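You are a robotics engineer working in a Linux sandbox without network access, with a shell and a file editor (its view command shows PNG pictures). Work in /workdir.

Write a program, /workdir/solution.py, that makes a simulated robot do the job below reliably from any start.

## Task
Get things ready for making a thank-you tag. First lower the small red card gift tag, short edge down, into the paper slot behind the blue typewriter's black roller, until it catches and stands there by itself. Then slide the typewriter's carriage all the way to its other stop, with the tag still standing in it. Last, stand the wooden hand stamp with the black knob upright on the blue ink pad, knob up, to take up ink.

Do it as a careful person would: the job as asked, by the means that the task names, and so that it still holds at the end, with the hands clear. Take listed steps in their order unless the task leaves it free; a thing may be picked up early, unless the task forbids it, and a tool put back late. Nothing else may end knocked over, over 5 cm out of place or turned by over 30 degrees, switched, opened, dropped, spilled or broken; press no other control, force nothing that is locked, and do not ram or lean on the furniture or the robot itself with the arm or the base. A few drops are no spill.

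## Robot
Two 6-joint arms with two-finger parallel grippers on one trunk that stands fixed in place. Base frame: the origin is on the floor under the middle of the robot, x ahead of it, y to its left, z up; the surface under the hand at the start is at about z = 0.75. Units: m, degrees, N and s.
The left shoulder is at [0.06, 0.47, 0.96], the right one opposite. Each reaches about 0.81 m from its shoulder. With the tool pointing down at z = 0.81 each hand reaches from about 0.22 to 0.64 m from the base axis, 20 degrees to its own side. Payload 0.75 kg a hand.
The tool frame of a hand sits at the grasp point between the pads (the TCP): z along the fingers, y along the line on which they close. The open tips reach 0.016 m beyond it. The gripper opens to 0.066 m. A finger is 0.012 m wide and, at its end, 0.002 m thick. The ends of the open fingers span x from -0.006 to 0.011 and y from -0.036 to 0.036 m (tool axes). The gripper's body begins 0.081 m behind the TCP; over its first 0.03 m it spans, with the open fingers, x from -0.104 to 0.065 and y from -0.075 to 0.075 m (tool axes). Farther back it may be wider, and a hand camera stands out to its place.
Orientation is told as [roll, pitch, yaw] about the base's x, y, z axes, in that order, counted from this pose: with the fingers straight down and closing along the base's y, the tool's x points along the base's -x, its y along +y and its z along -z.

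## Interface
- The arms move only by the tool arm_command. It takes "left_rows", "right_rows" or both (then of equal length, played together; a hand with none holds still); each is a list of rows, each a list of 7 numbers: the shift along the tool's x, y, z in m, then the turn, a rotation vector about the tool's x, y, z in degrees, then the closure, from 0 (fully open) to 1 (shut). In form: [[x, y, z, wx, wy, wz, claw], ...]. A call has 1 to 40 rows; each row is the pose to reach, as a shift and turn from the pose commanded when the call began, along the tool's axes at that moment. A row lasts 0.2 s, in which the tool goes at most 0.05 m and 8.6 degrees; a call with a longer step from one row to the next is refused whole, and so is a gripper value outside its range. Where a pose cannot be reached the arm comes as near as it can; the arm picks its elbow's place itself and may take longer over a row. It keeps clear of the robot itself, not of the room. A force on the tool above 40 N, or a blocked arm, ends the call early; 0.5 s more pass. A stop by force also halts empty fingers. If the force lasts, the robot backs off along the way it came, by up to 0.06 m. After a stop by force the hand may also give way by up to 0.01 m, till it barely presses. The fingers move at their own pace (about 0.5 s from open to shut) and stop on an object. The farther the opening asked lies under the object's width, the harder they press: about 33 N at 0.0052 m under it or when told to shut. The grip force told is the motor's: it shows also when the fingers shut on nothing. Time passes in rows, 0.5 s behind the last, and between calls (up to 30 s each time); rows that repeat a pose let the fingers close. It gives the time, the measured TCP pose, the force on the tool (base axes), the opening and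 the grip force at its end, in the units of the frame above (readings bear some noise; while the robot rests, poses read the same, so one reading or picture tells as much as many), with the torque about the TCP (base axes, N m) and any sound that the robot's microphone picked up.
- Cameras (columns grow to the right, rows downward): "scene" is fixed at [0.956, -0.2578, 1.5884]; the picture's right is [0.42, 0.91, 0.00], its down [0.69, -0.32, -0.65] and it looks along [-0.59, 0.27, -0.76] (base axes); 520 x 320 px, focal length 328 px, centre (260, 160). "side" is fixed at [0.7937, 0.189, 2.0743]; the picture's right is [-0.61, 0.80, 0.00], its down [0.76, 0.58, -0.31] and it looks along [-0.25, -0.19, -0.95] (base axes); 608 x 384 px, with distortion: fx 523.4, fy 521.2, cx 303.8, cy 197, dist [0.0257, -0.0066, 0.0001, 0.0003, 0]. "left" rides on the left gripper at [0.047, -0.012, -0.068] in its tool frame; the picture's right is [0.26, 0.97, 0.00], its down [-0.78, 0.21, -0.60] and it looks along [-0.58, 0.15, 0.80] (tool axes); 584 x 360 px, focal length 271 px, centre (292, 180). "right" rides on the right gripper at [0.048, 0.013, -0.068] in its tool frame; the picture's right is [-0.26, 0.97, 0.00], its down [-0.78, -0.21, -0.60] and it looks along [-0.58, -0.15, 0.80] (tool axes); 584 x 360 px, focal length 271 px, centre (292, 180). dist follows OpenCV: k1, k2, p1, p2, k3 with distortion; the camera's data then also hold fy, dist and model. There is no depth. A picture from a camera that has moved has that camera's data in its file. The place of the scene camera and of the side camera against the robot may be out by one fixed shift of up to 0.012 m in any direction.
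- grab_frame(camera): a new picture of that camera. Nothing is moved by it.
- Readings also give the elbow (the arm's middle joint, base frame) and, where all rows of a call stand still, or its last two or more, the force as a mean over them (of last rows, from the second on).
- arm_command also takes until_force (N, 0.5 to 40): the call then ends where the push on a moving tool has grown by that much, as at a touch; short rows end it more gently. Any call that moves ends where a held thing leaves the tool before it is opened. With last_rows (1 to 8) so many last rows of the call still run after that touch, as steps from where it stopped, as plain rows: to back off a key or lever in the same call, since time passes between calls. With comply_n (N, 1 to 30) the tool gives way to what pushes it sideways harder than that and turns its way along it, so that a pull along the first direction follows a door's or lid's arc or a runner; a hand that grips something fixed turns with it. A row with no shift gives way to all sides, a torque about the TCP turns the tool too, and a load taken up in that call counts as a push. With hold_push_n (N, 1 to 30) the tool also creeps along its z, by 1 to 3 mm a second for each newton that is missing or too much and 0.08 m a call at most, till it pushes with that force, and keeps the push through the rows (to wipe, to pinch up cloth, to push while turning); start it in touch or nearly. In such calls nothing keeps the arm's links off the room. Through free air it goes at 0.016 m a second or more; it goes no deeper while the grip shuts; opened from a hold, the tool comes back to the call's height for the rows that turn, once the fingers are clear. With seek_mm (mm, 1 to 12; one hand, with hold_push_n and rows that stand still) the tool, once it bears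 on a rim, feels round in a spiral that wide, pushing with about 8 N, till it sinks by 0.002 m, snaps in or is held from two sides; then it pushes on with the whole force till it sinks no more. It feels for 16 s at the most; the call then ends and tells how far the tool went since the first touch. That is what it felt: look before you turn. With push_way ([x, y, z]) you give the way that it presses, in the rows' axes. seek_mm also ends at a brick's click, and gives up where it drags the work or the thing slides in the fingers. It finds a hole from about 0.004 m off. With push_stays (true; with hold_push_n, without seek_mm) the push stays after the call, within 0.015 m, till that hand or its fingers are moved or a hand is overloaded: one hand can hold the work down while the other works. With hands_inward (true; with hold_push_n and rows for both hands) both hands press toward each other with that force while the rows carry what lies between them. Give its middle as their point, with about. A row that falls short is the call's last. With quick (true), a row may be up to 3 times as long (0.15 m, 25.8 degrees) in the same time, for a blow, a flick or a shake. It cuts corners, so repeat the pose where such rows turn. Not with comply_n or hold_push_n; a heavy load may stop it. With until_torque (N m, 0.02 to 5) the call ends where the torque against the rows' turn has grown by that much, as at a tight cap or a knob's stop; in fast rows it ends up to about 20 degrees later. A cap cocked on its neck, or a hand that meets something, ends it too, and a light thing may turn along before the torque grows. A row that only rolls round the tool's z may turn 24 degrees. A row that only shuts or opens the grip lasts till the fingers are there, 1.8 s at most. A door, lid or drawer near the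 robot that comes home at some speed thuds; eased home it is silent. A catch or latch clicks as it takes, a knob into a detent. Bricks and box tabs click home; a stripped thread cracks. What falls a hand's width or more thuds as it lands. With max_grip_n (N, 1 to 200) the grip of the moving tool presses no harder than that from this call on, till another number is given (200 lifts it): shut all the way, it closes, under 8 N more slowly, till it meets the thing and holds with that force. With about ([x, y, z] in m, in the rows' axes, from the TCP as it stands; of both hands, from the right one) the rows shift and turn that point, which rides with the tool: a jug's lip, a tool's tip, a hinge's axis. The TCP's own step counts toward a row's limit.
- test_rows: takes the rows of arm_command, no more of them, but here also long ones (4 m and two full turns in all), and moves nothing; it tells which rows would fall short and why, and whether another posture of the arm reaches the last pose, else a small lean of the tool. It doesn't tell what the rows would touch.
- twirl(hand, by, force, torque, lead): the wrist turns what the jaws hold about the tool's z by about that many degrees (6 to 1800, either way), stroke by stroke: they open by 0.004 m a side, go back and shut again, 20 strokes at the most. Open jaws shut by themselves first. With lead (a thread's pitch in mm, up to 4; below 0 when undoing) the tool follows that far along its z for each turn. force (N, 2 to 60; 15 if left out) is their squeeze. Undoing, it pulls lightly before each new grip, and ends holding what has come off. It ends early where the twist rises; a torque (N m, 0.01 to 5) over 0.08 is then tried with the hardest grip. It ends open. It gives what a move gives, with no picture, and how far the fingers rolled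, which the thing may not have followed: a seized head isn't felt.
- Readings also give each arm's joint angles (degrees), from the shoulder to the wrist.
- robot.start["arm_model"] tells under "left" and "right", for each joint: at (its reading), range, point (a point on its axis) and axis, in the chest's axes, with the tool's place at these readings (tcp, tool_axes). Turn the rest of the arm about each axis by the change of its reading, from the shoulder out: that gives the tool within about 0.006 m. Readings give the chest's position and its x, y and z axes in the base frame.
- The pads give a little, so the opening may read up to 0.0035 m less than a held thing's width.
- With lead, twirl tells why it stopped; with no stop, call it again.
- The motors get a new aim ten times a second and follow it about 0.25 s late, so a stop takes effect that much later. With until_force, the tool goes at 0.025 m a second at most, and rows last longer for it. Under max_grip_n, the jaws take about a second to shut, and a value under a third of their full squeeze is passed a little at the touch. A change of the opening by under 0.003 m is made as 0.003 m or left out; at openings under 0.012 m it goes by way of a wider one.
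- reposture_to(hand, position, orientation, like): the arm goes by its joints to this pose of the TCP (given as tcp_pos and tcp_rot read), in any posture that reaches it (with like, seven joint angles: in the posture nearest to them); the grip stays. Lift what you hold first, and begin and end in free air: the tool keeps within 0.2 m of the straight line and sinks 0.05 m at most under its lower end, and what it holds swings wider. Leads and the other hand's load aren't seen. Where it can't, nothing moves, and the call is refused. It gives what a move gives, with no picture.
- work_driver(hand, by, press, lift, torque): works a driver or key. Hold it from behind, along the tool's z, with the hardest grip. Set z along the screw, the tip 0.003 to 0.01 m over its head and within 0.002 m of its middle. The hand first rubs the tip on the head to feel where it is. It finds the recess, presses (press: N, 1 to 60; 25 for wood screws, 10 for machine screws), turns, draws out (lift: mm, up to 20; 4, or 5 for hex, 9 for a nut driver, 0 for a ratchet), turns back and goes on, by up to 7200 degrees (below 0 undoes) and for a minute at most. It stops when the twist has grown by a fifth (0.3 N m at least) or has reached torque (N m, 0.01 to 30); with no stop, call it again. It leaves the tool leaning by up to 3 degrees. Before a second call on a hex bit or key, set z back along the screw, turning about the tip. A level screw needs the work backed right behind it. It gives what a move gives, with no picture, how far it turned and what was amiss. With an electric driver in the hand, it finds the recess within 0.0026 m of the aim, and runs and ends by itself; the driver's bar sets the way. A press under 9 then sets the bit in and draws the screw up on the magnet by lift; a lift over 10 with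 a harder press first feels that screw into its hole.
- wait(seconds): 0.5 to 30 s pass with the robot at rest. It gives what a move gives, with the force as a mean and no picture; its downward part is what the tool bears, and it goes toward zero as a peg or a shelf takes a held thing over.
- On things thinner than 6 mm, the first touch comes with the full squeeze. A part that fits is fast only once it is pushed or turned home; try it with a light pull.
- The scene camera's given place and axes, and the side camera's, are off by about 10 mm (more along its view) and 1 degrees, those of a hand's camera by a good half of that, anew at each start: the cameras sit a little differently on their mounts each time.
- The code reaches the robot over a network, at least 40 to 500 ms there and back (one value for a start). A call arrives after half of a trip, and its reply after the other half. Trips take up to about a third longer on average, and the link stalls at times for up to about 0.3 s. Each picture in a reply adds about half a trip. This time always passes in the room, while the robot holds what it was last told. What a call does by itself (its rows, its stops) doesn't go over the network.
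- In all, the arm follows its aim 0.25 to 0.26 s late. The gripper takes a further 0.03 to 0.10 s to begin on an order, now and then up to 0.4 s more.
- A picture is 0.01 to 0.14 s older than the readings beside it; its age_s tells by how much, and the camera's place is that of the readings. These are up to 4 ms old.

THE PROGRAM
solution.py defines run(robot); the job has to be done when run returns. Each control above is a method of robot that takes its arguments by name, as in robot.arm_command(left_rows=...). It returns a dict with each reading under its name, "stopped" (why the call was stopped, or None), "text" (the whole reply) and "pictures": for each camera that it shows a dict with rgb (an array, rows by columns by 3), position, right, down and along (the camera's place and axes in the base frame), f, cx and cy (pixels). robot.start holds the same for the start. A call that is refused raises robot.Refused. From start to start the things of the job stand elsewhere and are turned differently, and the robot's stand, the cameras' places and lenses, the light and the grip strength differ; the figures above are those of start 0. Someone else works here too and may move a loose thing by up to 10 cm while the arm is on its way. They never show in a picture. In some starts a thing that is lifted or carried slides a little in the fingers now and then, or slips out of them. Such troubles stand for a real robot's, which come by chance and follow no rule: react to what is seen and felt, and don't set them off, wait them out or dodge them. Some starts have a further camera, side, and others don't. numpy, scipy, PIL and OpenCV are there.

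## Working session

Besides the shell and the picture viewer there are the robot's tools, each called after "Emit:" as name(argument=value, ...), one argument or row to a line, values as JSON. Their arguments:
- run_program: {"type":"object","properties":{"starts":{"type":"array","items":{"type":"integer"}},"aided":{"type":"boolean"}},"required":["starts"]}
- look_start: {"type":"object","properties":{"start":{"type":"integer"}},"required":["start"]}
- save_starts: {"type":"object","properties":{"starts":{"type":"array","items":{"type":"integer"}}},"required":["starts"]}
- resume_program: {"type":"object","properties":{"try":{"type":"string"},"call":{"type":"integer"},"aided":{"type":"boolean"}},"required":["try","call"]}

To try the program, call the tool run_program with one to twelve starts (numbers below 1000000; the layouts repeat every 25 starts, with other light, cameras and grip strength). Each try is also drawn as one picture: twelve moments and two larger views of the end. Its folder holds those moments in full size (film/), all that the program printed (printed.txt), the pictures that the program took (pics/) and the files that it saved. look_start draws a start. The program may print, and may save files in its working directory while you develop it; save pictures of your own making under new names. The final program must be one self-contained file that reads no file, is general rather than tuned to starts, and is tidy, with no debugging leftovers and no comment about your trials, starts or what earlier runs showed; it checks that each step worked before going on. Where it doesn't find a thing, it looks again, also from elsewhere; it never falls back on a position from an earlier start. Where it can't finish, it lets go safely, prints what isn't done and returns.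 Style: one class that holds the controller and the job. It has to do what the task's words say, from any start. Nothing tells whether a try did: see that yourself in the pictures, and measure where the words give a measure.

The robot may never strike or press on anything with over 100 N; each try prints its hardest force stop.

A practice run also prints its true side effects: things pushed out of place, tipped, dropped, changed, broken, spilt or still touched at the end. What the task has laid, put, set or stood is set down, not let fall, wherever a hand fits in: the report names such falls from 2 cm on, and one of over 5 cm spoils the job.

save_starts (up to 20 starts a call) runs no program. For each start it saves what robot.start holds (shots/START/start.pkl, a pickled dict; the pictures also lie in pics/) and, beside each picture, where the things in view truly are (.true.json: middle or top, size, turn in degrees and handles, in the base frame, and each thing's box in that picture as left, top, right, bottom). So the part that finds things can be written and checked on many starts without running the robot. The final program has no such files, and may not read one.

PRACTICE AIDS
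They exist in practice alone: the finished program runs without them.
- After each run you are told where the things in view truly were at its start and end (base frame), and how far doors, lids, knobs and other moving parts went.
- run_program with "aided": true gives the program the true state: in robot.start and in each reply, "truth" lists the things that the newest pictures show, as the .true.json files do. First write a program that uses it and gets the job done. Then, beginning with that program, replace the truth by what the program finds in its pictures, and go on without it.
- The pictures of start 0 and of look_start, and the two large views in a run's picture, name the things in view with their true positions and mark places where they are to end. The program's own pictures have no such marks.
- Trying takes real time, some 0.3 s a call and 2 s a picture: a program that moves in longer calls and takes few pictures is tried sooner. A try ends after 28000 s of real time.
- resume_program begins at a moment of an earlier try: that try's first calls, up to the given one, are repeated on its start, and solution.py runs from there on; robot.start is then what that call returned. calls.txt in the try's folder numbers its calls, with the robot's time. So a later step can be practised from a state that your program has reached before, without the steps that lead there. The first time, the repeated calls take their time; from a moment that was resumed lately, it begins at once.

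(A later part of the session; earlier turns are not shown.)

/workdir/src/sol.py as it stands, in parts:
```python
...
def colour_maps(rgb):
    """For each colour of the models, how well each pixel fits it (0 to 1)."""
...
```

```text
truly, at the end (base frame, m): gift tag middle [0.483, -0.015, 0.883], turned -90.0 degrees; typewriter paper slot top [0.486, -0.01, 0.833], turned -90.0 degrees; typewriter carriage middle [0.469, -0.008, 0.846], slid to 0.09 (shut 0.0, open 0.09); thanks stamp middle [0.469, 0.342, 0.799], turned -64.0 degrees; blue ink pad middle [0.459, 0.344, 0.757], turned -80.0 degrees; gum arabic pot middle [0.53, -0.38, 0.784], turned -90.0 degrees; digit 0 key middle [0.328, -0.19, 0.819], slid to -0.0 (shut 0.0, open 0.009); letter p key middle [0.307, -0.201, 0.81], slid to -0.0 (shut 0.0, open 0.009); digit 9 key middle [0.328, -0.167, 0.819], slid to -0.0 (shut 0.0, open 0.009); letter o key middle [0.307, -0.179, 0.81], slid to -0.0 (shut 0.0, open 0.009); letter l key middle [0.286, -0.19, 0.801], slid to -0.0 (shut 0.0, open 0.009); letter i key middle [0.307, -0.156, 0.81], slid to -0.0 (shut 0.0, open 0.009); digit 8 key middle [0.328, -0.145, 0.819], slid to -0.0 (shut 0.0, open 0.009); letter k key middle [0.286, -0.167, 0.801], slid to -0.0 (shut 0.0, open 0.009); letter u key middle [0.307, -0.134, 0.81], slid to -0.0 (shut 0.0, open 0.009); letter j key middle [0.286, -0.145, 0.801], slid to -0.0 (shut 0.0, open 0.009)
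truly, parts that move: typewriter carriage slides from 0 (shut) to 90 (open) mm: 0 at the start, 0 to 90 on the way, 90 at the end; digit 1 key slides from 0 (shut) to 9 (open) mm: -0 at the start, -0 to -0 on the way, -0 at the end; digit 2 key slides from 0 (shut) to 9 (open) mm: -0 at the start, -0 to -0 on the way, -0 at the end; letter q key slides from 0 (shut) to 9 (open) mm: -0 at the start, -0 to -0 on the way, -0 at the end; digit 6 key slides from 0 (shut) to 9 (open) mm: -0 at the start, -0 to -0 on the way, -0 at the end; digit 7 key slides from 0 (shut) to 9 (open) mm: -0 at the start, -0 to -0 on the way, -0 at the end; digit 5 key slides from 0 (shut) to 9 (open) mm: -0 at the start, -0 to -0 on the way, -0 at the end; digit 8 key slides from 0 (shut) to 9 (open) mm: -0 at the start, -0 to -0 on the way, -0 at the end
The job is done.

start 145716: the program ran to its end; ended at 217 s after 129 calls; force stops 1, the hardest at 40 N; side effects: none; picture: runs/063_start145716/film.png
truly, at the start (base frame, m): gift tag middle [0.53, -0.28, 0.819], turned -90.0 degrees; typewriter paper slot top [0.486, 0.0, 0.833], turned -90.0 degrees; typewriter carriage middle [0.469, 0.002, 0.846], slid to 0.0 (shut 0.0, open 0.09); thanks stamp middle [0.354, 0.318, 0.784], turned -176.0 degrees; blue ink pad middle [0.543, 0.318, 0.757], turned 10.0 degrees; digit 1 key middle [0.328, 0.112, 0.819], slid to -0.0 (shut 0.0, open 0.009); digit 2 key middle [0.328, 0.09, 0.819], slid to -0.0 (shut 0.0, open 0.009); letter q key middle [0.307, 0.101, 0.81], slid to -0.0 (shut 0.0, open 0.009); digit 3 key middle [0.328, 0.067, 0.819], slid to -0.0 (shut 0.0, open 0.009); letter w key middle [0.307, 0.079, 0.81], slid to -0.0 (shut 0.0, open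 0.009); letter a key middle [0.286, 0.09, 0.801], slid to -0.0 (shut 0.0, open 0.009); digit 4 key middle [0.328, 0.045, 0.819], slid to -0.0 (shut 0.0, open 0.009); letter e key middle [0.307, 0.056, 0.81], slid to -0.0 (shut 0.0, open 0.009); letter s key middle [0.286, 0.067, 0.801], slid to -0.0 (shut 0.0, open 0.009); digit 5 key middle [0.328, 0.022, 0.819], slid to -0.0 (shut 0.0, open 0.009); letter z key middle [0.265, 0.079, 0.792], slid to -0.0 (shut 0.0, open 0.009)
truly, at the end (base frame, m): gift tag middle [0.483, 0.085, 0.883], turned -90.0 degrees; typewriter paper slot top [0.486, 0.09, 0.833], turned -90.0 degrees; typewriter carriage middle [0.469, 0.092, 0.846], slid to 0.09 (shut 0.0, open 0.09); thanks stamp middle [0.545, 0.316, 0.799], turned -155.0 degrees; blue ink pad middle [0.543, 0.318, 0.757], turned 10.0 degrees; gum arabic pot middle [0.53, -0.28, 0.784], turned -90.0 degrees; digit 1 key middle [0.328, 0.112, 0.819], slid to -0.0 (shut 0.0, open 0.009); letter p key middle [0.307, -0.101, 0.81], slid to -0.0 (shut 0.0, open 0.009); digit 0 key middle [0.328, -0.09, 0.819], slid to -0.0 (shut 0.0, open 0.009); letter q key middle [0.307, 0.101, 0.81], slid to -0.0 (shut 0.0, open 0.009); digit 2 key middle [0.328, 0.09, 0.819], slid to -0.0 (shut 0.0, open 0.009); letter l key middle [0.286, -0.09, 0.801], slid to -0.0 (shut 0.0, open 0.009); letter o key middle [0.307, -0.079, 0.81], slid to -0.0 (shut 0.0, open 0.009); digit 9 key middle [0.328, -0.068, 0.819], slid to -0.0 (shut 0.0, open 0.009); letter a key middle [0.286, 0.09, 0.801], slid to -0.0 (shut 0.0, open 0.009); letter w key middle [0.307, 0.079, 0.81], slid to -0.0 (shut 0.0, open 0.009)
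truly, parts that move: typewriter carriage slides from 0 (shut) to 90 (open) mm: 0 at the start, 0 to 90 on the way, 90 at the end; digit 1 key slides from 0 (shut) to 9 (open) mm: -0 at the start, -0 to -0 on the way, -0 at the end; digit 2 key slides from 0 (shut) to 9 (open) mm: -0 at the start, -0 to -0 on the way, -0 at the end; letter q key slides from 0 (shut) to 9 (open) mm: -0 at the start, -0 to -0 on the way, -0 at the end; digit 3 key slides from 0 (shut) to 9 (open) mm: -0 at the start, -0 to -0 on the way, -0 at the end; letter w key slides from 0 (shut) to 9 (open) mm: -0 at the start, -0 to -0 on the way, -0 at the end; letter a key slides from 0 (shut) to 9 (open) mm: -0 at the start, -0 to -0 on the way, -0 at the end; digit 4 key slides from 0 (shut) to 9 (open) mm: -0 at the start, -0 to -0 on the way, -0 at the end
The job is done.

start 682942: the program ran to its end; ended at 202 s after 128 calls; force stops 0; side effects: none; picture: runs/063_start682942/film.png
truly, at the start (base frame, m): gift tag middle [0.53, -0.33, 0.819], turned -90.0 degrees; typewriter paper slot top [0.486, -0.05, 0.833], turned -90.0 degrees; typewriter carriage middle [0.469, -0.048, 0.846], slid to 0.0 (shut 0.0, open 0.09); thanks stamp middle [0.375, 0.166, 0.784], turned -95.0 degrees; blue ink pad middle [0.542, 0.346, 0.757], turned -77.0 degrees; digit 6 key middle [0.328, -0.05, 0.819], slid to -0.0 (shut 0.0, open 0.009); digit 7 key middle [0.328, -0.073, 0.819], slid to -0.0 (shut 0.0, open 0.009); digit 5 key middle [0.328, -0.028, 0.819], slid to -0.0 (shut 0.0, open 0.009); digit 8 key middle [0.328, -0.095, 0.819], slid to -0.0 (shut 0.0, open 0.009); digit 4 key middle [0.328, -0.005, 0.819], slid to -0.0 (shut 0.0, open 0.009); digit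 9 key middle [0.328, -0.118, 0.819], slid to -0.0 (shut 0.0, open 0.009); digit 3 key middle [0.328, 0.017, 0.819], slid to -0.0 (shut 0.0, open 0.009); letter t key middle [0.307, -0.039, 0.81], slid to -0.0 (shut 0.0, open 0.009); digit 0 key middle [0.328, -0.14, 0.819], slid to -0.0 (shut 0.0, open 0.009); letter r key middle [0.307, -0.016, 0.81], slid to -0.0 (shut 0.0, open 0.009); letter e key middle [0.307, 0.006, 0.81], slid to -0.0 (shut 0.0, open 0.009)
truly, at the end (base frame, m): gift tag middle [0.489, 0.036, 0.883], turned -90.0 degrees; typewriter paper slot top [0.486, 0.04, 0.833], turned -90.0 degrees; typewriter carriage middle [0.469, 0.042, 0.846], slid to 0.09 (shut 0.0, open 0.09); thanks stamp middle [0.543, 0.344, 0.799], turned -61.0 degrees; blue ink pad middle [0.542, 0.346, 0.757], turned -77.0 degrees; gum arabic pot middle [0.53, -0.33, 0.784], turned -90.0 degrees; letter p key middle [0.307, -0.151, 0.81], slid to -0.0 (shut 0.0, open 0.009); digit 0 key middle [0.328, -0.14, 0.819], slid to -0.0 (shut 0.0, open 0.009); letter o key middle [0.307, -0.129, 0.81], slid to -0.0 (shut 0.0, open 0.009); digit 9 key middle [0.328, -0.118, 0.819], slid to -0.0 (shut 0.0, open 0.009); letter l key middle [0.286, -0.14, 0.801], slid to -0.0 (shut 0.0, open 0.009); letter i key middle [0.307, -0.106, 0.81], slid to -0.0 (shut 0.0, open 0.009); letter k key middle [0.286, -0.118, 0.801], slid to -0.0 (shut 0.0, open 0.009); digit 8 key middle [0.328, -0.095, 0.819], slid to -0.0 (shut 0.0, open 0.009); letter j key middle [0.286, -0.095, 0.801], slid to -0.0 (shut 0.0, open 0.009); letter u key middle [0.307, -0.084, 0.81], slid to -0.0 (shut 0.0, open 0.009)
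truly, parts that move: typewriter carriage slides from 0 (shut) to 90 (open) mm: 0 at the start, 0 to 90 on the way, 90 at the end; digit 6 key slides from 0 (shut) to 9 (open) mm: -0 at the start, -0 to -0 on the way, -0 at the end; digit 7 key slides from 0 (shut) to 9 (open) mm: -0 at the start, -0 to -0 on the way, -0 at the end; digit 5 key slides from 0 (shut) to 9 (open) mm: -0 at the start, -0 to -0 on the way, -0 at the end; digit 8 key slides from 0 (shut) to 9 (open) mm: -0 at the start, -0 to -0 on the way, -0 at the end; digit 4 key slides from 0 (shut) to 9 (open) mm: -0 at the start, -0 to -0 on the way, -0 at the end; digit 9 key slides from 0 (shut) to 9 (open) mm: -0 at the start, -0 to -0 on the way, -0 at the end; digit 3 key slides from 0 (shut) to 9 (open) mm: -0 at the start, -0 to -0 on the way, -0 at the end
The job is done.

start 239168: the program ran to its end; ended at 228 s after 132 calls; force stops 1, the hardest at 40 N; side effects: none; picture: runs/063_start239168/film.png
truly, at the start (base frame, m): gift tag middle [0.58, -0.33, 0.819], turned -90.0 degrees; typewriter paper slot top [0.536, -0.05, 0.833], turned -90.0 degrees; typewriter carriage middle [0.519, -0.048, 0.846], slid to 0.0 (shut 0.0, open 0.09); thanks stamp middle [0.265, 0.32, 0.784], turned 28.0 degrees; blue ink pad middle [0.634, 0.372, 0.757], turned -144.0 degrees; digit 7 key middle [0.378, -0.072, 0.819], slid to -0.0 (shut 0.0, open 0.009); digit 8 key middle [0.378, -0.095, 0.819], slid to -0.0 (shut 0.0, open 0.009); digit 6 key middle [0.378, -0.05, 0.819], slid to -0.0 (shut 0.0, open 0.009); digit 9 key middle [0.378, -0.117, 0.819], slid to -0.0 (shut 0.0, open 0.009); letter u key middle [0.357, -0.084, 0.81], slid to -0.0 (shut 0.0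, open 0.009); digit 5 key middle [0.378, -0.027, 0.819], slid to -0.0 (shut 0.0, open 0.009); letter y key middle [0.357, -0.061, 0.81], slid to -0.0 (shut 0.0, open 0.009); digit 0 key middle [0.378, -0.14, 0.819], slid to -0.0 (shut 0.0, open 0.009); letter i key middle [0.357, -0.106, 0.81], slid to -0.0 (shut 0.0, open 0.009); letter t key middle [0.357, -0.039, 0.81], slid to -0.0 (shut 0.0, open 0.009); letter o key middle [0.357, -0.129, 0.81], slid to -0.0 (shut 0.0, open 0.009)
truly, at the end (base frame, m): gift tag middle [0.539, 0.034, 0.883], turned -90.0 degrees; typewriter paper slot top [0.536, 0.04, 0.833], turned -90.0 degrees; typewriter carriage middle [0.519, 0.042, 0.846], slid to 0.09 (shut 0.0, open 0.09); thanks stamp middle [0.636, 0.372, 0.799], turned -159.0 degrees; blue ink pad middle [0.634, 0.372, 0.757], turned -144.0 degrees; gum arabic pot middle [0.58, -0.33, 0.784], turned -90.0 degrees; typewriter middle [0.415, -0.05, 0.796], turned -90.0 degrees; space bar middle [0.296, -0.05, 0.784], slid to -0.0 (shut 0.0, open 0.008)
truly, parts that move: typewriter carriage slides from 0 (shut) to 90 (open) mm: 0 at the start, 0 to 90 on the way, 90 at the end; digit 7 key slides from 0 (shut) to 9 (open) mm: -0 at the start, -0 to -0 on the way, -0 at the end; digit 8 key slides from 0 (shut) to 9 (open) mm: -0 at the start, -0 to -0 on the way, -0 at the end; digit 6 key slides from 0 (shut) to 9 (open) mm: -0 at the start, -0 to -0 on the way, -0 at the end; digit 9 key slides from 0 (shut) to 9 (open) mm: -0 at the start, -0 to -0 on the way, -0 at the end; letter u key slides from 0 (shut) to 9 (open) mm: -0 at the start, -0 to -0 on the way, -0 at the end; digit 5 key slides from 0 (shut) to 9 (open) mm: -0 at the start, -0 to -0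 on the way, -0 at the end; letter y key slides from 0 (shut) to 9 (open) mm: -0 at the start, -0 to -0 on the way, -0 at the end
The job is done.

start 810394: the program ran to its end; ended at 267 s after 128 calls; force stops 0; side effects: none; picture: runs/063_start810394/film.png
truly, at the start (base frame, m): gift tag middle [0.53, -0.33, 0.819], turned -90.0 degrees; typewriter paper slot top [0.486, -0.05, 0.833], turned -90.0 degrees; typewriter carriage middle [0.469, -0.048, 0.846], slid to 0.0 (shut 0.0, open 0.09); thanks stamp middle [0.307, 0.198, 0.784], turned -110.0 degrees; blue ink pad middle [0.453, 0.222, 0.757], turned -36.0 degrees; digit 7 key middle [0.328, -0.073, 0.819], slid to -0.0 (shut 0.0, open 0.009); digit 6 key middle [0.328, -0.05, 0.819], slid to -0.0 (shut 0.0, open 0.009); digit 8 key middle [0.328, -0.095, 0.819], slid to -0.0 (shut 0.0, open 0.009); digit 5 key middle [0.328, -0.028, 0.819], slid to -0.0 (shut 0.0, open 0.009); digit 9 key middle [0.328, -0.118, 0.819], slid to -0.0 (shut 0.0, open 0.009); letter y key middle [0.307, -0.061, 0.81], slid to -0.0 (shut 0.0, open 0.009); letter u key middle [0.307, -0.084, 0.81], slid to -0.0 (shut 0.0, open 0.009); digit 4 key middle [0.328, -0.005, 0.819], slid to -0.0 (shut 0.0, open 0.009); letter t key middle [0.307, -0.039, 0.81], slid to -0.0 (shut 0.0, open 0.009); digit 0 key middle [0.328, -0.14, 0.819], slid to -0.0 (shut 0.0, open 0.009); letter i key middle [0.307, -0.106, 0.81], slid to -0.0 (shut 0.0, open 0.009)
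truly, at the end (base frame, m): gift tag middle [0.484, 0.034, 0.883], turned -90.0 degrees; typewriter paper slot top [0.486, 0.04, 0.833], turned -90.0 degrees; typewriter carriage middle [0.469, 0.042, 0.846], slid to 0.09 (shut 0.0, open 0.09); thanks stamp middle [0.463, 0.231, 0.799], turned -36.0 degrees; blue ink pad middle [0.453, 0.222, 0.757], turned -36.0 degrees; gum arabic pot middle [0.53, -0.33, 0.784], turned -90.0 degrees; digit 0 key middle [0.328, -0.14, 0.819], slid to -0.0 (shut 0.0, open 0.009); letter p key middle [0.307, -0.151, 0.81], slid to -0.0 (shut 0.0, open 0.009); letter o key middle [0.307, -0.129, 0.81], slid to -0.0 (shut 0.0, open 0.009); digit 9 key middle [0.328, -0.118, 0.819], slid to -0.0 (shut 0.0, open 0.009); letter l key middle [0.286, -0.14, 0.801], slid to -0.0 (shut 0.0, open 0.009); letter i key middle [0.307, -0.106, 0.81], slid to -0.0 (shut 0.0, open 0.009); letter k key middle [0.286, -0.118, 0.801], slid to -0.0 (shut 0.0, open 0.009); digit 8 key middle [0.328, -0.095, 0.819], slid to -0.0 (shut 0.0, open 0.009); letter j key middle [0.286, -0.095, 0.801], slid to -0.0 (shut 0.0, open 0.009); letter u key middle [0.307, -0.084, 0.81], slid to -0.0 (shut 0.0, open 0.009)
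truly, parts that move: typewriter carriage slides from 0 (shut) to 90 (open) mm: 0 at the start, 0 to 90 on the way, 90 at the end; digit 7 key slides from 0 (shut) to 9 (open) mm: -0 at the start, -0 to -0 on the way, -0 at the end; digit 6 key slides from 0 (shut) to 9 (open) mm: -0 at the start, -0 to -0 on the way, -0 at the end; digit 8 key slides from 0 (shut) to 9 (open) mm: -0 at the start, -0 to -0 on the way, -0 at the end; digit 5 key slides from 0 (shut) to 9 (open) mm: -0 at the start, -0 to -0 on the way, -0 at the end; digit 9 key slides from 0 (shut) to 9 (open) mm: -0 at the start, -0 to -0 on the way, -0 at the end; letter y key slides from 0 (shut) to 9 (open) mm: -0 at the start, -0 to -0 on the way, -0 at the end; letter u key slides from 0 (shut) to 9 (open) mm: -0 at the start, -0 to -0 on the way, -0 at the end
The job is done.

start 463620: the program ran to its end; ended at 291 s after 129 calls; force stops 0; side effects: none; picture: runs/063_start463620/film.png
truly, at the start (base frame, m): gift tag middle [0.53, -0.33, 0.819], turned -90.0 degrees; typewriter paper slot top [0.486, -0.05, 0.833], turned -90.0 degrees; typewriter carriage middle [0.469, -0.048, 0.846], slid to 0.0 (shut 0.0, open 0.09); thanks stamp middle [0.384, 0.33, 0.784], turned -3.0 degrees; blue ink pad middle [0.407, 0.162, 0.757], turned -12.0 degrees; digit 6 key middle [0.328, -0.05, 0.819], slid to -0.0 (shut 0.0, open 0.009); digit 7 key middle [0.328, -0.073, 0.819], slid to -0.0 (shut 0.0, open 0.009); digit 5 key middle [0.328, -0.028, 0.819], slid to -0.0 (shut 0.0, open 0.009); digit 8 key middle [0.328, -0.095, 0.819], slid to -0.0 (shut 0.0, open 0.009); digit 4 key middle [0.328, -0.005, 0.819], slid to -0.0 (shut 0.0, open 0.009); letter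 y key middle [0.307, -0.061, 0.81], slid to -0.0 (shut 0.0, open 0.009); letter t key middle [0.307, -0.039, 0.81], slid to -0.0 (shut 0.0, open 0.009); digit 9 key middle [0.328, -0.118, 0.819], slid to -0.0 (shut 0.0, open 0.009); letter u key middle [0.307, -0.084, 0.81], slid to -0.0 (shut 0.0, open 0.009); letter r key middle [0.307, -0.016, 0.81], slid to -0.0 (shut 0.0, open 0.009); digit 3 key middle [0.328, 0.017, 0.819], slid to -0.0 (shut 0.0, open 0.009)
truly, at the end (base frame, m): gift tag middle [0.489, 0.032, 0.883], turned -90.0 degrees; typewriter paper slot top [0.486, 0.04, 0.833], turned -90.0 degrees; typewriter carriage middle [0.469, 0.042, 0.846], slid to 0.09 (shut 0.0, open 0.09); thanks stamp middle [0.399, 0.176, 0.799], turned -12.0 degrees; blue ink pad middle [0.407, 0.162, 0.757], turned -12.0 degrees; gum arabic pot middle [0.53, -0.33, 0.784], turned -90.0 degrees; letter p key middle [0.307, -0.151, 0.81], slid to -0.0 (shut 0.0, open 0.009); digit 0 key middle [0.328, -0.14, 0.819], slid to -0.0 (shut 0.0, open 0.009); letter o key middle [0.307, -0.129, 0.81], slid to -0.0 (shut 0.0, open 0.009); letter l key middle [0.286, -0.14, 0.801], slid to -0.0 (shut 0.0, open 0.009); digit 9 key middle [0.328, -0.118, 0.819], slid to -0.0 (shut 0.0, open 0.009); letter k key middle [0.286, -0.118, 0.801], slid to -0.0 (shut 0.0, open 0.009); letter i key middle [0.307, -0.106, 0.81], slid to -0.0 (shut 0.0, open 0.009); digit 8 key middle [0.328, -0.095, 0.819], slid to -0.0 (shut 0.0, open 0.009); letter j key middle [0.286, -0.095, 0.801], slid to -0.0 (shut 0.0, open 0.009); letter u key middle [0.307, -0.084, 0.81], slid to -0.0 (shut 0.0, open 0.009)
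truly, parts that move: typewriter carriage slides from 0 (shut) to 90 (open) mm: 0 at the start, 0 to 90 on the way, 90 at the end; digit 6 key slides from 0 (shut) to 9 (open) mm: -0 at the start, -0 to -0 on the way, -0 at the end; digit 7 key slides from 0 (shut) to 9 (open) mm: -0 at the start, -0 to -0 on the way, -0 at the end; digit 5 key slides from 0 (shut) to 9 (open) mm: -0 at the start, -0 to -0 on the way, -0 at the end; digit 8 key slides from 0 (shut) to 9 (open) mm: -0 at the start, -0 to -0 on the way, -0 at the end; digit 4 key slides from 0 (shut) to 9 (open) mm: -0 at the start, -0 to -0 on the way, -0 at the end; letter y key slides from 0 (shut) to 9 (open) mm: -0 at the start, -0 to -0 on the way, -0 at the end; letter t key slides from 0 (shut) to 9 (open) mm: -0 at the start, -0 to -0 on the way, -0 at the end
The job is done.

start 35846: the program ran to its end; ended at 227 s after 135 calls; force stops 1, the hardest at 40 N; side effects: none; picture: runs/063_start35846/film.png
truly, at the start (base frame, m): gift tag middle [0.58, -0.33, 0.819], turned -90.0 degrees; typewriter paper slot top [0.536, -0.05, 0.833], turned -90.0 degrees; typewriter carriage middle [0.519, -0.048, 0.846], slid to 0.0 (shut 0.0, open 0.09); thanks stamp middle [0.265, 0.232, 0.784], turned 60.0 degrees; blue ink pad middle [0.589, 0.373, 0.757], turned 28.0 degrees; digit 7 key middle [0.378, -0.073, 0.819], slid to -0.0 (shut 0.0, open 0.009); digit 8 key middle [0.378, -0.095, 0.819], slid to -0.0 (shut 0.0, open 0.009); digit 6 key middle [0.378, -0.05, 0.819], slid to -0.0 (shut 0.0, open 0.009); letter u key middle [0.357, -0.084, 0.81], slid to -0.0 (shut 0.0, open 0.009); digit 9 key middle [0.378, -0.118, 0.819], slid to -0.0 (shut 0.0,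 open 0.009); letter y key middle [0.357, -0.061, 0.81], slid to -0.0 (shut 0.0, open 0.009); letter i key middle [0.357, -0.106, 0.81], slid to -0.0 (shut 0.0, open 0.009); digit 5 key middle [0.378, -0.028, 0.819], slid to -0.0 (shut 0.0, open 0.009); letter t key middle [0.357, -0.039, 0.81], slid to -0.0 (shut 0.0, open 0.009); digit 0 key middle [0.378, -0.14, 0.819], slid to -0.0 (shut 0.0, open 0.009); letter o key middle [0.357, -0.129, 0.81], slid to -0.0 (shut 0.0, open 0.009)
truly, at the end (base frame, m): gift tag middle [0.533, 0.035, 0.883], turned -90.0 degrees; typewriter paper slot top [0.536, 0.04, 0.833], turned -90.0 degrees; typewriter carriage middle [0.519, 0.042, 0.846], slid to 0.09 (shut 0.0, open 0.09); thanks stamp middle [0.59, 0.373, 0.799], turned -168.0 degrees; blue ink pad middle [0.589, 0.373, 0.757], turned 28.0 degrees; gum arabic pot middle [0.58, -0.33, 0.784], turned -90.0 degrees; letter p key middle [0.357, -0.151, 0.81], slid to -0.0 (shut 0.0, open 0.009); digit 0 key middle [0.378, -0.14, 0.819], slid to -0.0 (shut 0.0, open 0.009); letter l key middle [0.336, -0.14, 0.801], slid to -0.0 (shut 0.0, open 0.009); letter o key middle [0.357, -0.129, 0.81], slid to -0.0 (shut 0.0, open 0.009); digit 9 key middle [0.378, -0.118, 0.819], slid to -0.0 (shut 0.0, open 0.009); letter k key middle [0.336, -0.118, 0.801], slid to -0.0 (shut 0.0, open 0.009); letter i key middle [0.357, -0.106, 0.81], slid to -0.0 (shut 0.0, open 0.009); digit 8 key middle [0.378, -0.095, 0.819], slid to -0.0 (shut 0.0, open 0.009); letter m key middle [0.315, -0.106, 0.792], slid to -0.0 (shut 0.0, open 0.009); letter j key middle [0.336, -0.095, 0.801], slid to -0.0 (shut 0.0, open 0.009)
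truly, parts that move: typewriter carriage slides from 0 (shut) to 90 (open) mm: 0 at the start, 0 to 90 on the way, 90 at the end; digit 7 key slides from 0 (shut) to 9 (open) mm: -0 at the start, -0 to -0 on the way, -0 at the end; digit 8 key slides from 0 (shut) to 9 (open) mm: -0 at the start, -0 to -0 on the way, -0 at the end; digit 6 key slides from 0 (shut) to 9 (open) mm: -0 at the start, -0 to -0 on the way, -0 at the end; letter u key slides from 0 (shut) to 9 (open) mm: -0 at the start, -0 to -0 on the way, -0 at the end; digit 9 key slides from 0 (shut) to 9 (open) mm: -0 at the start, -0 to -0 on the way, -0 at the end; letter y key slides from 0 (shut) to 9 (open) mm: -0 at the start, -0 to -0 on the way, -0 at the end; letter i key slides from 0 (shut) to 9 (open) mm: -0 at the start, -0 to -0 on the way, -0 at the end
The job is done.

start 574072: the program ran to its end; ended at 248 s after 133 calls; force stops 2, the hardest at 40 N; side effects: none; picture: runs/063_start574072/film.png
truly, at the start (base frame, m): gift tag middle [0.58, -0.33, 0.819], turned -90.0 degrees; typewriter paper slot top [0.536, -0.05, 0.833], turned -90.0 degrees; typewriter carriage middle [0.519, -0.048, 0.846], slid to 0.0 (shut 0.0, open 0.09); thanks stamp middle [0.425, 0.386, 0.784], turned 4.0 degrees; blue ink pad middle [0.51, 0.281, 0.757], turned 128.0 degrees; digit 1 key middle [0.378, 0.063, 0.819], slid to -0.0 (shut 0.0, open 0.009); letter q key middle [0.357, 0.051, 0.81], slid to -0.0 (shut 0.0, open 0.009); digit 2 key middle [0.378, 0.04, 0.819], slid to -0.0 (shut 0.0, open 0.009); letter a key middle [0.336, 0.04, 0.801], slid to -0.0 (shut 0.0, open 0.009); letter w key middle [0.357, 0.029, 0.81], slid to -0.0 (shut 0.0, open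 0.009); digit 3 key middle [0.378, 0.018, 0.819], slid to -0.0 (shut 0.0, open 0.009); letter s key middle [0.336, 0.018, 0.801], slid to -0.0 (shut 0.0, open 0.009); letter z key middle [0.315, 0.029, 0.792], slid to -0.0 (shut 0.0, open 0.009); letter e key middle [0.357, 0.006, 0.81], slid to -0.0 (shut 0.0, open 0.009); digit 4 key middle [0.378, -0.005, 0.819], slid to -0.0 (shut 0.0, open 0.009); letter d key middle [0.336, -0.005, 0.801], slid to -0.0 (shut 0.0, open 0.009)
truly, at the end (base frame, m): gift tag middle [0.539, 0.036, 0.883], turned -90.0 degrees; typewriter paper slot top [0.536, 0.041, 0.833], turned -90.0 degrees; typewriter carriage middle [0.519, 0.043, 0.846], slid to 0.09 (shut 0.0, open 0.09); thanks stamp middle [0.511, 0.28, 0.799], turned -38.0 degrees; blue ink pad middle [0.51, 0.281, 0.757], turned 128.0 degrees; gum arabic pot middle [0.58, -0.33, 0.784], turned -90.0 degrees; letter p key middle [0.358, -0.151, 0.81], slid to -0.0 (shut 0.0, open 0.009); digit 0 key middle [0.379, -0.14, 0.819], slid to -0.0 (shut 0.0, open 0.009); letter l key middle [0.337, -0.14, 0.801], slid to -0.0 (shut 0.0, open 0.009); letter o key middle [0.358, -0.129, 0.81], slid to -0.0 (shut 0.0, open 0.009); digit 9 key middle [0.379, -0.117, 0.819], slid to -0.0 (shut 0.0, open 0.009); letter k key middle [0.337, -0.117, 0.801], slid to -0.0 (shut 0.0, open 0.009); letter i key middle [0.357, -0.106, 0.81], slid to -0.0 (shut 0.0, open 0.009); digit 8 key middle [0.378, -0.095, 0.819], slid to -0.0 (shut 0.0, open 0.009); letter m key middle [0.315, -0.106, 0.792], slid to -0.0 (shut 0.0, open 0.009); letter j key middle [0.336, -0.095, 0.801], slid to -0.0 (shut 0.0, open 0.009)
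truly, parts that move: typewriter carriage slides from 0 (shut) to 90 (open) mm: 0 at the start, 0 to 90 on the way, 90 at the end; digit 1 key slides from 0 (shut) to 9 (open) mm: -0 at the start, -0 to -0 on the way, -0 at the end; letter q key slides from 0 (shut) to 9 (open) mm: -0 at the start, -0 to -0 on the way, -0 at the end; digit 2 key slides from 0 (shut) to 9 (open) mm: -0 at the start, -0 to -0 on the way, -0 at the end; letter a key slides from 0 (shut) to 9 (open) mm: -0 at the start, -0 to -0 on the way, -0 at the end; letter w key slides from 0 (shut) to 9 (open) mm: -0 at the start, -0 to -0 on the way, -0 at the end; digit 3 key slides from 0 (shut) to 9 (open) mm: -0 at the start, -0 to -0 on the way, -0 at the end; letter s key slides from 0 (shut) to 9 (open) mm: -0 at the start, -0 to -0 on the way, -0 at the end
The job is done.

start 998299: the program ran to its end; ended at 206 s after 125 calls; force stops 0; side effects: none; picture: runs/063_start998299/film.png
truly, at the start (base frame, m): gift tag middle [0.53, -0.38, 0.819], turned -90.0 degrees; typewriter paper slot top [0.486, -0.1, 0.833], turned -90.0 degrees; typewriter carriage middle [0.469, -0.098, 0.846], slid to 0.0 (shut 0.0, open 0.09); thanks stamp middle [0.415, 0.215, 0.784], turned 56.0 degrees; blue ink pad middle [0.626, 0.177, 0.757], turned 120.0 degrees; digit 7 key middle [0.328, -0.122, 0.819], slid to -0.0 (shut 0.0, open 0.009); digit 6 key middle [0.328, -0.1, 0.819], slid to -0.0 (shut 0.0, open 0.009); digit 8 key middle [0.328, -0.145, 0.819], slid to -0.0 (shut 0.0, open 0.009); digit 5 key middle [0.328, -0.077, 0.819], slid to -0.0 (shut 0.0, open 0.009); digit 9 key middle [0.328, -0.167, 0.819], slid to -0.0 (shut 0.0, open 0.009); digit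 4 key middle [0.328, -0.055, 0.819], slid to -0.0 (shut 0.0, open 0.009); letter y key middle [0.307, -0.111, 0.81], slid to -0.0 (shut 0.0, open 0.009); letter u key middle [0.307, -0.134, 0.81], slid to -0.0 (shut 0.0, open 0.009); letter t key middle [0.307, -0.089, 0.81], slid to -0.0 (shut 0.0, open 0.009); digit 0 key middle [0.328, -0.19, 0.819], slid to -0.0 (shut 0.0, open 0.009); digit 3 key middle [0.328, -0.032, 0.819], slid to -0.0 (shut 0.0, open 0.009)
truly, at the end (base frame, m): gift tag middle [0.483, -0.014, 0.883], turned -90.0 degrees; typewriter paper slot top [0.486, -0.01, 0.833], turned -90.0 degrees; typewriter carriage middle [0.469, -0.008, 0.846], slid to 0.09 (shut 0.0, open 0.09); thanks stamp middle [0.626, 0.176, 0.799], turned 135.0 degrees; blue ink pad middle [0.626, 0.177, 0.757], turned 120.0 degrees; gum arabic pot middle [0.53, -0.38, 0.784], turned -90.0 degrees; digit 0 key middle [0.328, -0.19, 0.819], slid to -0.0 (shut 0.0, open 0.009); letter p key middle [0.307, -0.201, 0.81], slid to -0.0 (shut 0.0, open 0.009); digit 9 key middle [0.328, -0.167, 0.819], slid to -0.0 (shut 0.0, open 0.009); letter o key middle [0.307, -0.179, 0.81], slid to -0.0 (shut 0.0, open 0.009); letter l key middle [0.286, -0.19, 0.801], slid to -0.0 (shut 0.0, open 0.009); letter i key middle [0.307, -0.156, 0.81], slid to -0.0 (shut 0.0, open 0.009); digit 8 key middle [0.328, -0.145, 0.819], slid to -0.0 (shut 0.0, open 0.009); letter k key middle [0.286, -0.167, 0.801], slid to -0.0 (shut 0.0, open 0.009); letter u key middle [0.307, -0.134, 0.81], slid to -0.0 (shut 0.0, open 0.009); letter j key middle [0.286, -0.145, 0.801], slid to -0.0 (shut 0.0, open 0.009)
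truly, parts that move: typewriter carriage slides from 0 (shut) to 90 (open) mm: 0 at the start, 0 to 90 on the way, 90 at the end; digit 7 key slides from 0 (shut) to 9 (open) mm: -0 at the start, -0 to -0 on the way, -0 at the end; digit 6 key slides from 0 (shut) to 9 (open) mm: -0 at the start, -0 to -0 on the way, -0 at the end; digit 8 key slides from 0 (shut) to 9 (open) mm: -0 at the start, -0 to -0 on the way, -0 at the end; digit 5 key slides from 0 (shut) to 9 (open) mm: -0 at the start, -0 to -0 on the way, -0 at the end; digit 9 key slides from 0 (shut) to 9 (open) mm: -0 at the start, -0 to -0 on the way, -0 at the end; digit 4 key slides from 0 (shut) to 9 (open) mm: -0 at the start, -0 to -0 on the way, -0 at the end; letter y key slides from 0 (shut) to 9 (open) mm: -0 at the start, -0 to -0 on the way, -0 at the end
The job is done.
```

```bash
cd /workdir && python3 - <<'E'
import glob,cv2,numpy as np,sys
sys.path.insert(0,'src'); import sol
ims=[]
for d in sorted(glob.glob('/workdir/runs/063_*')):
    im=cv2.imread(d+'/film.png'); c=cv2.resize(im[600:1000,0:640],(400,250),interpolation=cv2.INTER_AREA)
    cv2.putText(c,d.split('start')[1],(5,20),0,.6,(0,255,0),2); ims.append(c)
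cv2.imwrite('/tmp/ends.png',np.vstack([np.hstack(ims[i:i+4]) for i in range(0,12,4)]))
tiles=[]
for d in sorted(glob.glob('/workdir/runs/06[23]_*')):
    L=sorted(glob.glob(d+'/pics/*_left.png')); R=sorted(glob.glob(d+'/pics/*_right.png'))[1:]
    a,b=(cv2.resize(cv2.imread(L[k])[:300,150:450],(130,130),interpolation=cv2.INTER_AREA) for k in (-7,-3))
    t=np.hstack([a,b]); cv2.putText(t,d.split('start')[1],(3,125),0,.45,(0,255,0),1); tiles.append(t)
    out=[]
    for p in R[7:15]:
        m=sol.colour_maps(cv2.imread(p)[...,::-1])[sol.RED]>0.5
        n,lab,st,cen=cv2.connectedComponentsWithStats(m.astype(np.uint8)); k=1+st[1:,4].argmax() if n>1 else 0
        out.append(f'{cen[k][0]:.0f},{cen[k][1]:.0f}')
    print(d.split('start')[1].rjust(7),' '.join(out))
cv2.imwrite('/tmp/held.png',np.vstack([np.hstack(tiles[i:i+6]) for i in range(0,24,6)]))
E
cmp solution.py src/sol.py && cmp solution.py runs/063_start998299/solution.py && echo same
```

```text
  11886 296,84 295,85 295,86 295,86 295,85 295,86 295,86 295,85
 198408 301,119 300,120 300,121 300,120 300,121 300,120 300,120 299,119
 264378 269,76 269,80 269,81 269,80 269,80 269,80 268,80 267,79
 372982 292,78 292,82 292,83 292,78 293,83 292,78 293,83 293,82
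 429760 291,112 289,110 289,110 289,110 290,110 289,110 289,110 289,110
  48226 285,66 285,71 285,71 285,71 285,69 285,73 285,70 284,69
 517904 268,65 268,67 268,69 268,69 268,70 268,70 268,70 267,69
 640056 289,101 288,102 288,102 288,102 288,102 288,102 288,103 286,100
 731200 281,101 281,103 280,102 280,103 280,103 280,103 280,103 279,102
  83930 285,96 284,97 285,97 285,97 285,98 285,97 285,97 284,96
 856334 280,79 280,81 280,81 280,81 280,81 280,81 280,81 279,80
 905152 271,85 271,87 270,87 270,86 270,87 270,87 270,86 268,85
 145716 262,100 262,100 261,100 261,100 261,100 261,100 259,98 257,97
 239168 286,110 285,110 285,111 285,110 285,111 285,111 285,111 284,109
 358264 282,92 281,92 281,93 281,93 281,92 281,93 281,92 280,91
  35846 275,99 274,100 274,100 273,99 273,99 273,99 273,98 271,98
 463620 276,90 276,91 275,91 276,91 275,91 275,90 275,91 274,96
 574072 276,89 276,89 275,89 276,89 275,89 275,89 275,89 275,89
 604112 274,80 274,83 274,81 274,81 274,82 274,82 274,82 272,81
 682942 273,83 273,84 273,84 273,85 273,84 273,85 272,84 270,83
  77338 281,92 280,91 280,92 280,90 279,91 279,92 279,91 278,90
 810394 262,86 262,85 261,85 261,85 261,84 261,84 260,84 258,83
 921490 267,70 267,73 267,74 267,74 267,74 267,74 266,74 265,73
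 998299 256,69 257,69 256,68 256,69 256,69 255,68 254,67 252,66
same
```

View /tmp/ends.png

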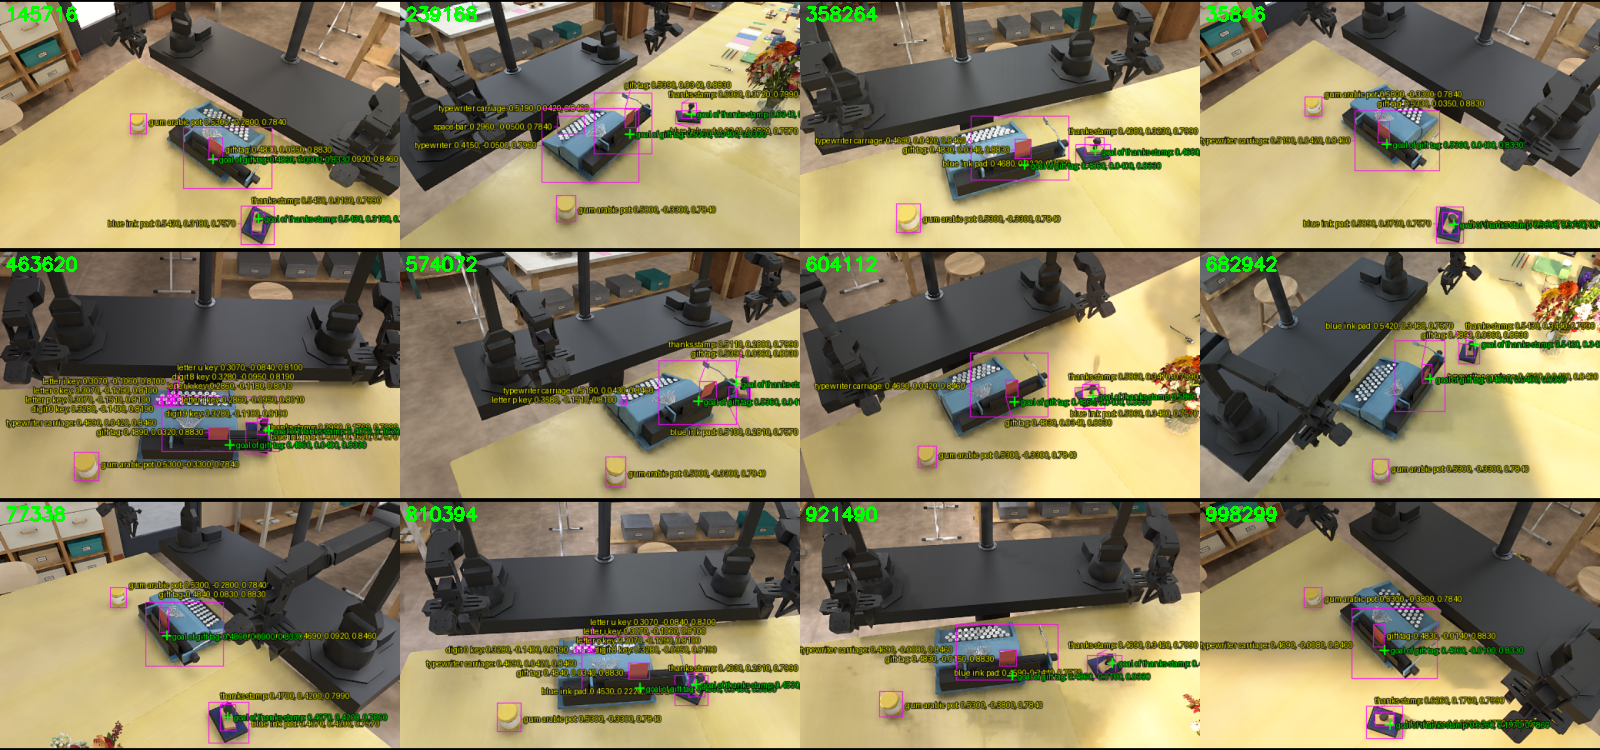

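View /tmp/held.png

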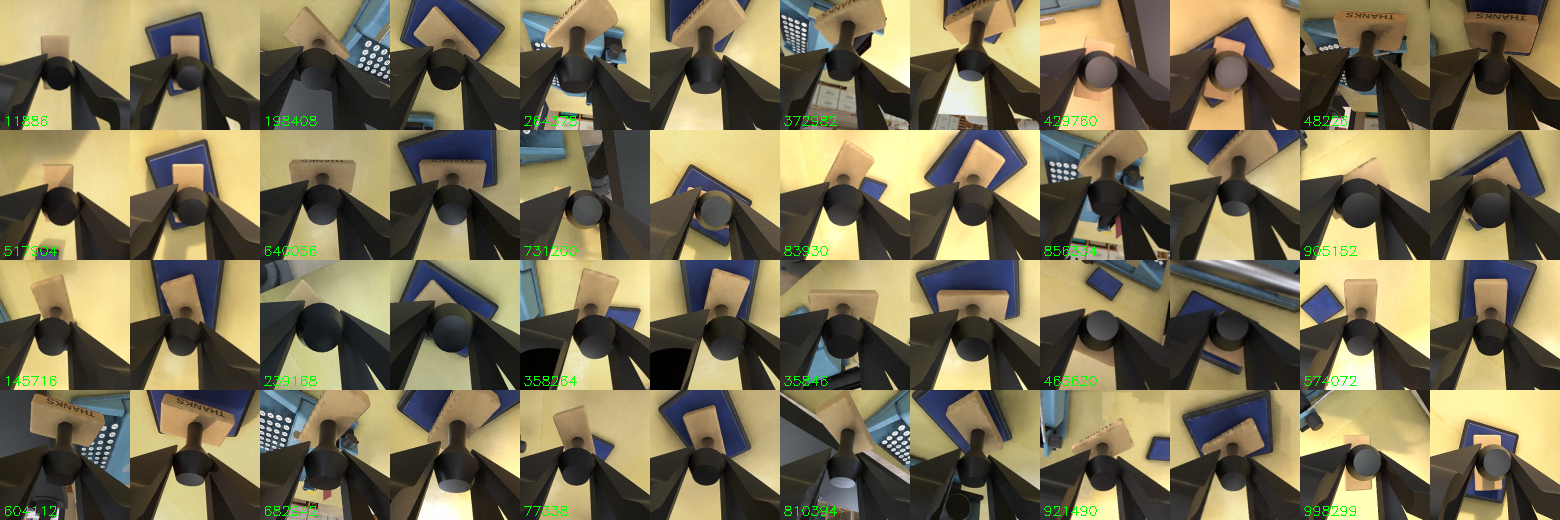

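```bash
cd /workdir && python3 - <<'E'
import glob,cv2,numpy as np
rows=[]
for s in (921490,239168,463620,810394,856334,35846):
    d=glob.glob(f'/workdir/runs/06[23]_start{s}')[0]; L=sorted(glob.glob(d+'/pics/*_left.png'))
    t=np.hstack([cv2.resize((255*(cv2.imread(L[k])[:300,150:450]/255)**.65).astype(np.uint8),(240,240),interpolation=cv2.INTER_AREA) for k in (-7,-6,-3)])
    cv2.putText(t,str(s),(3,232),0,.6,(0,255,0),2); rows.append(t)
cv2.imwrite('/tmp/held2.png',np.vstack([np.hstack(rows[i:i+2]) for i in (0,2,4)]))
E
```

```text
(no output)
```

View /tmp/held2.png

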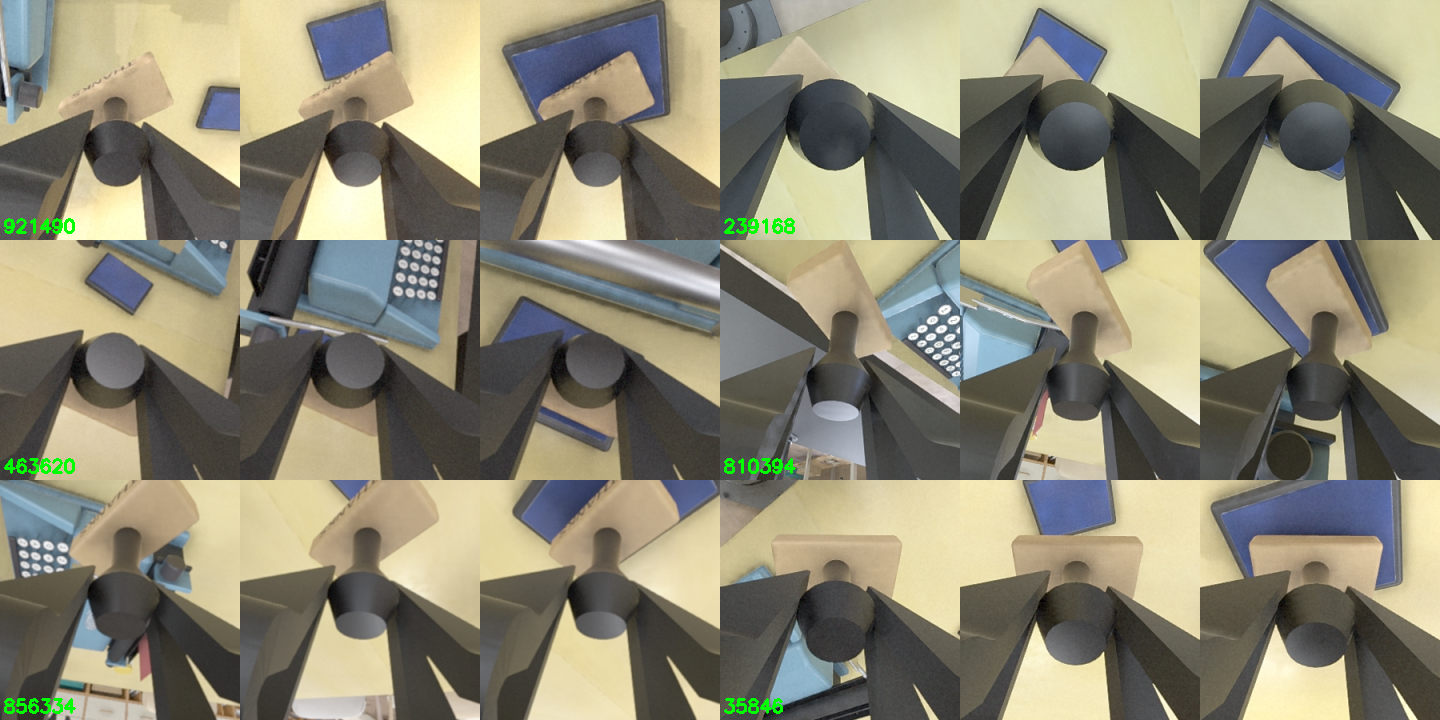

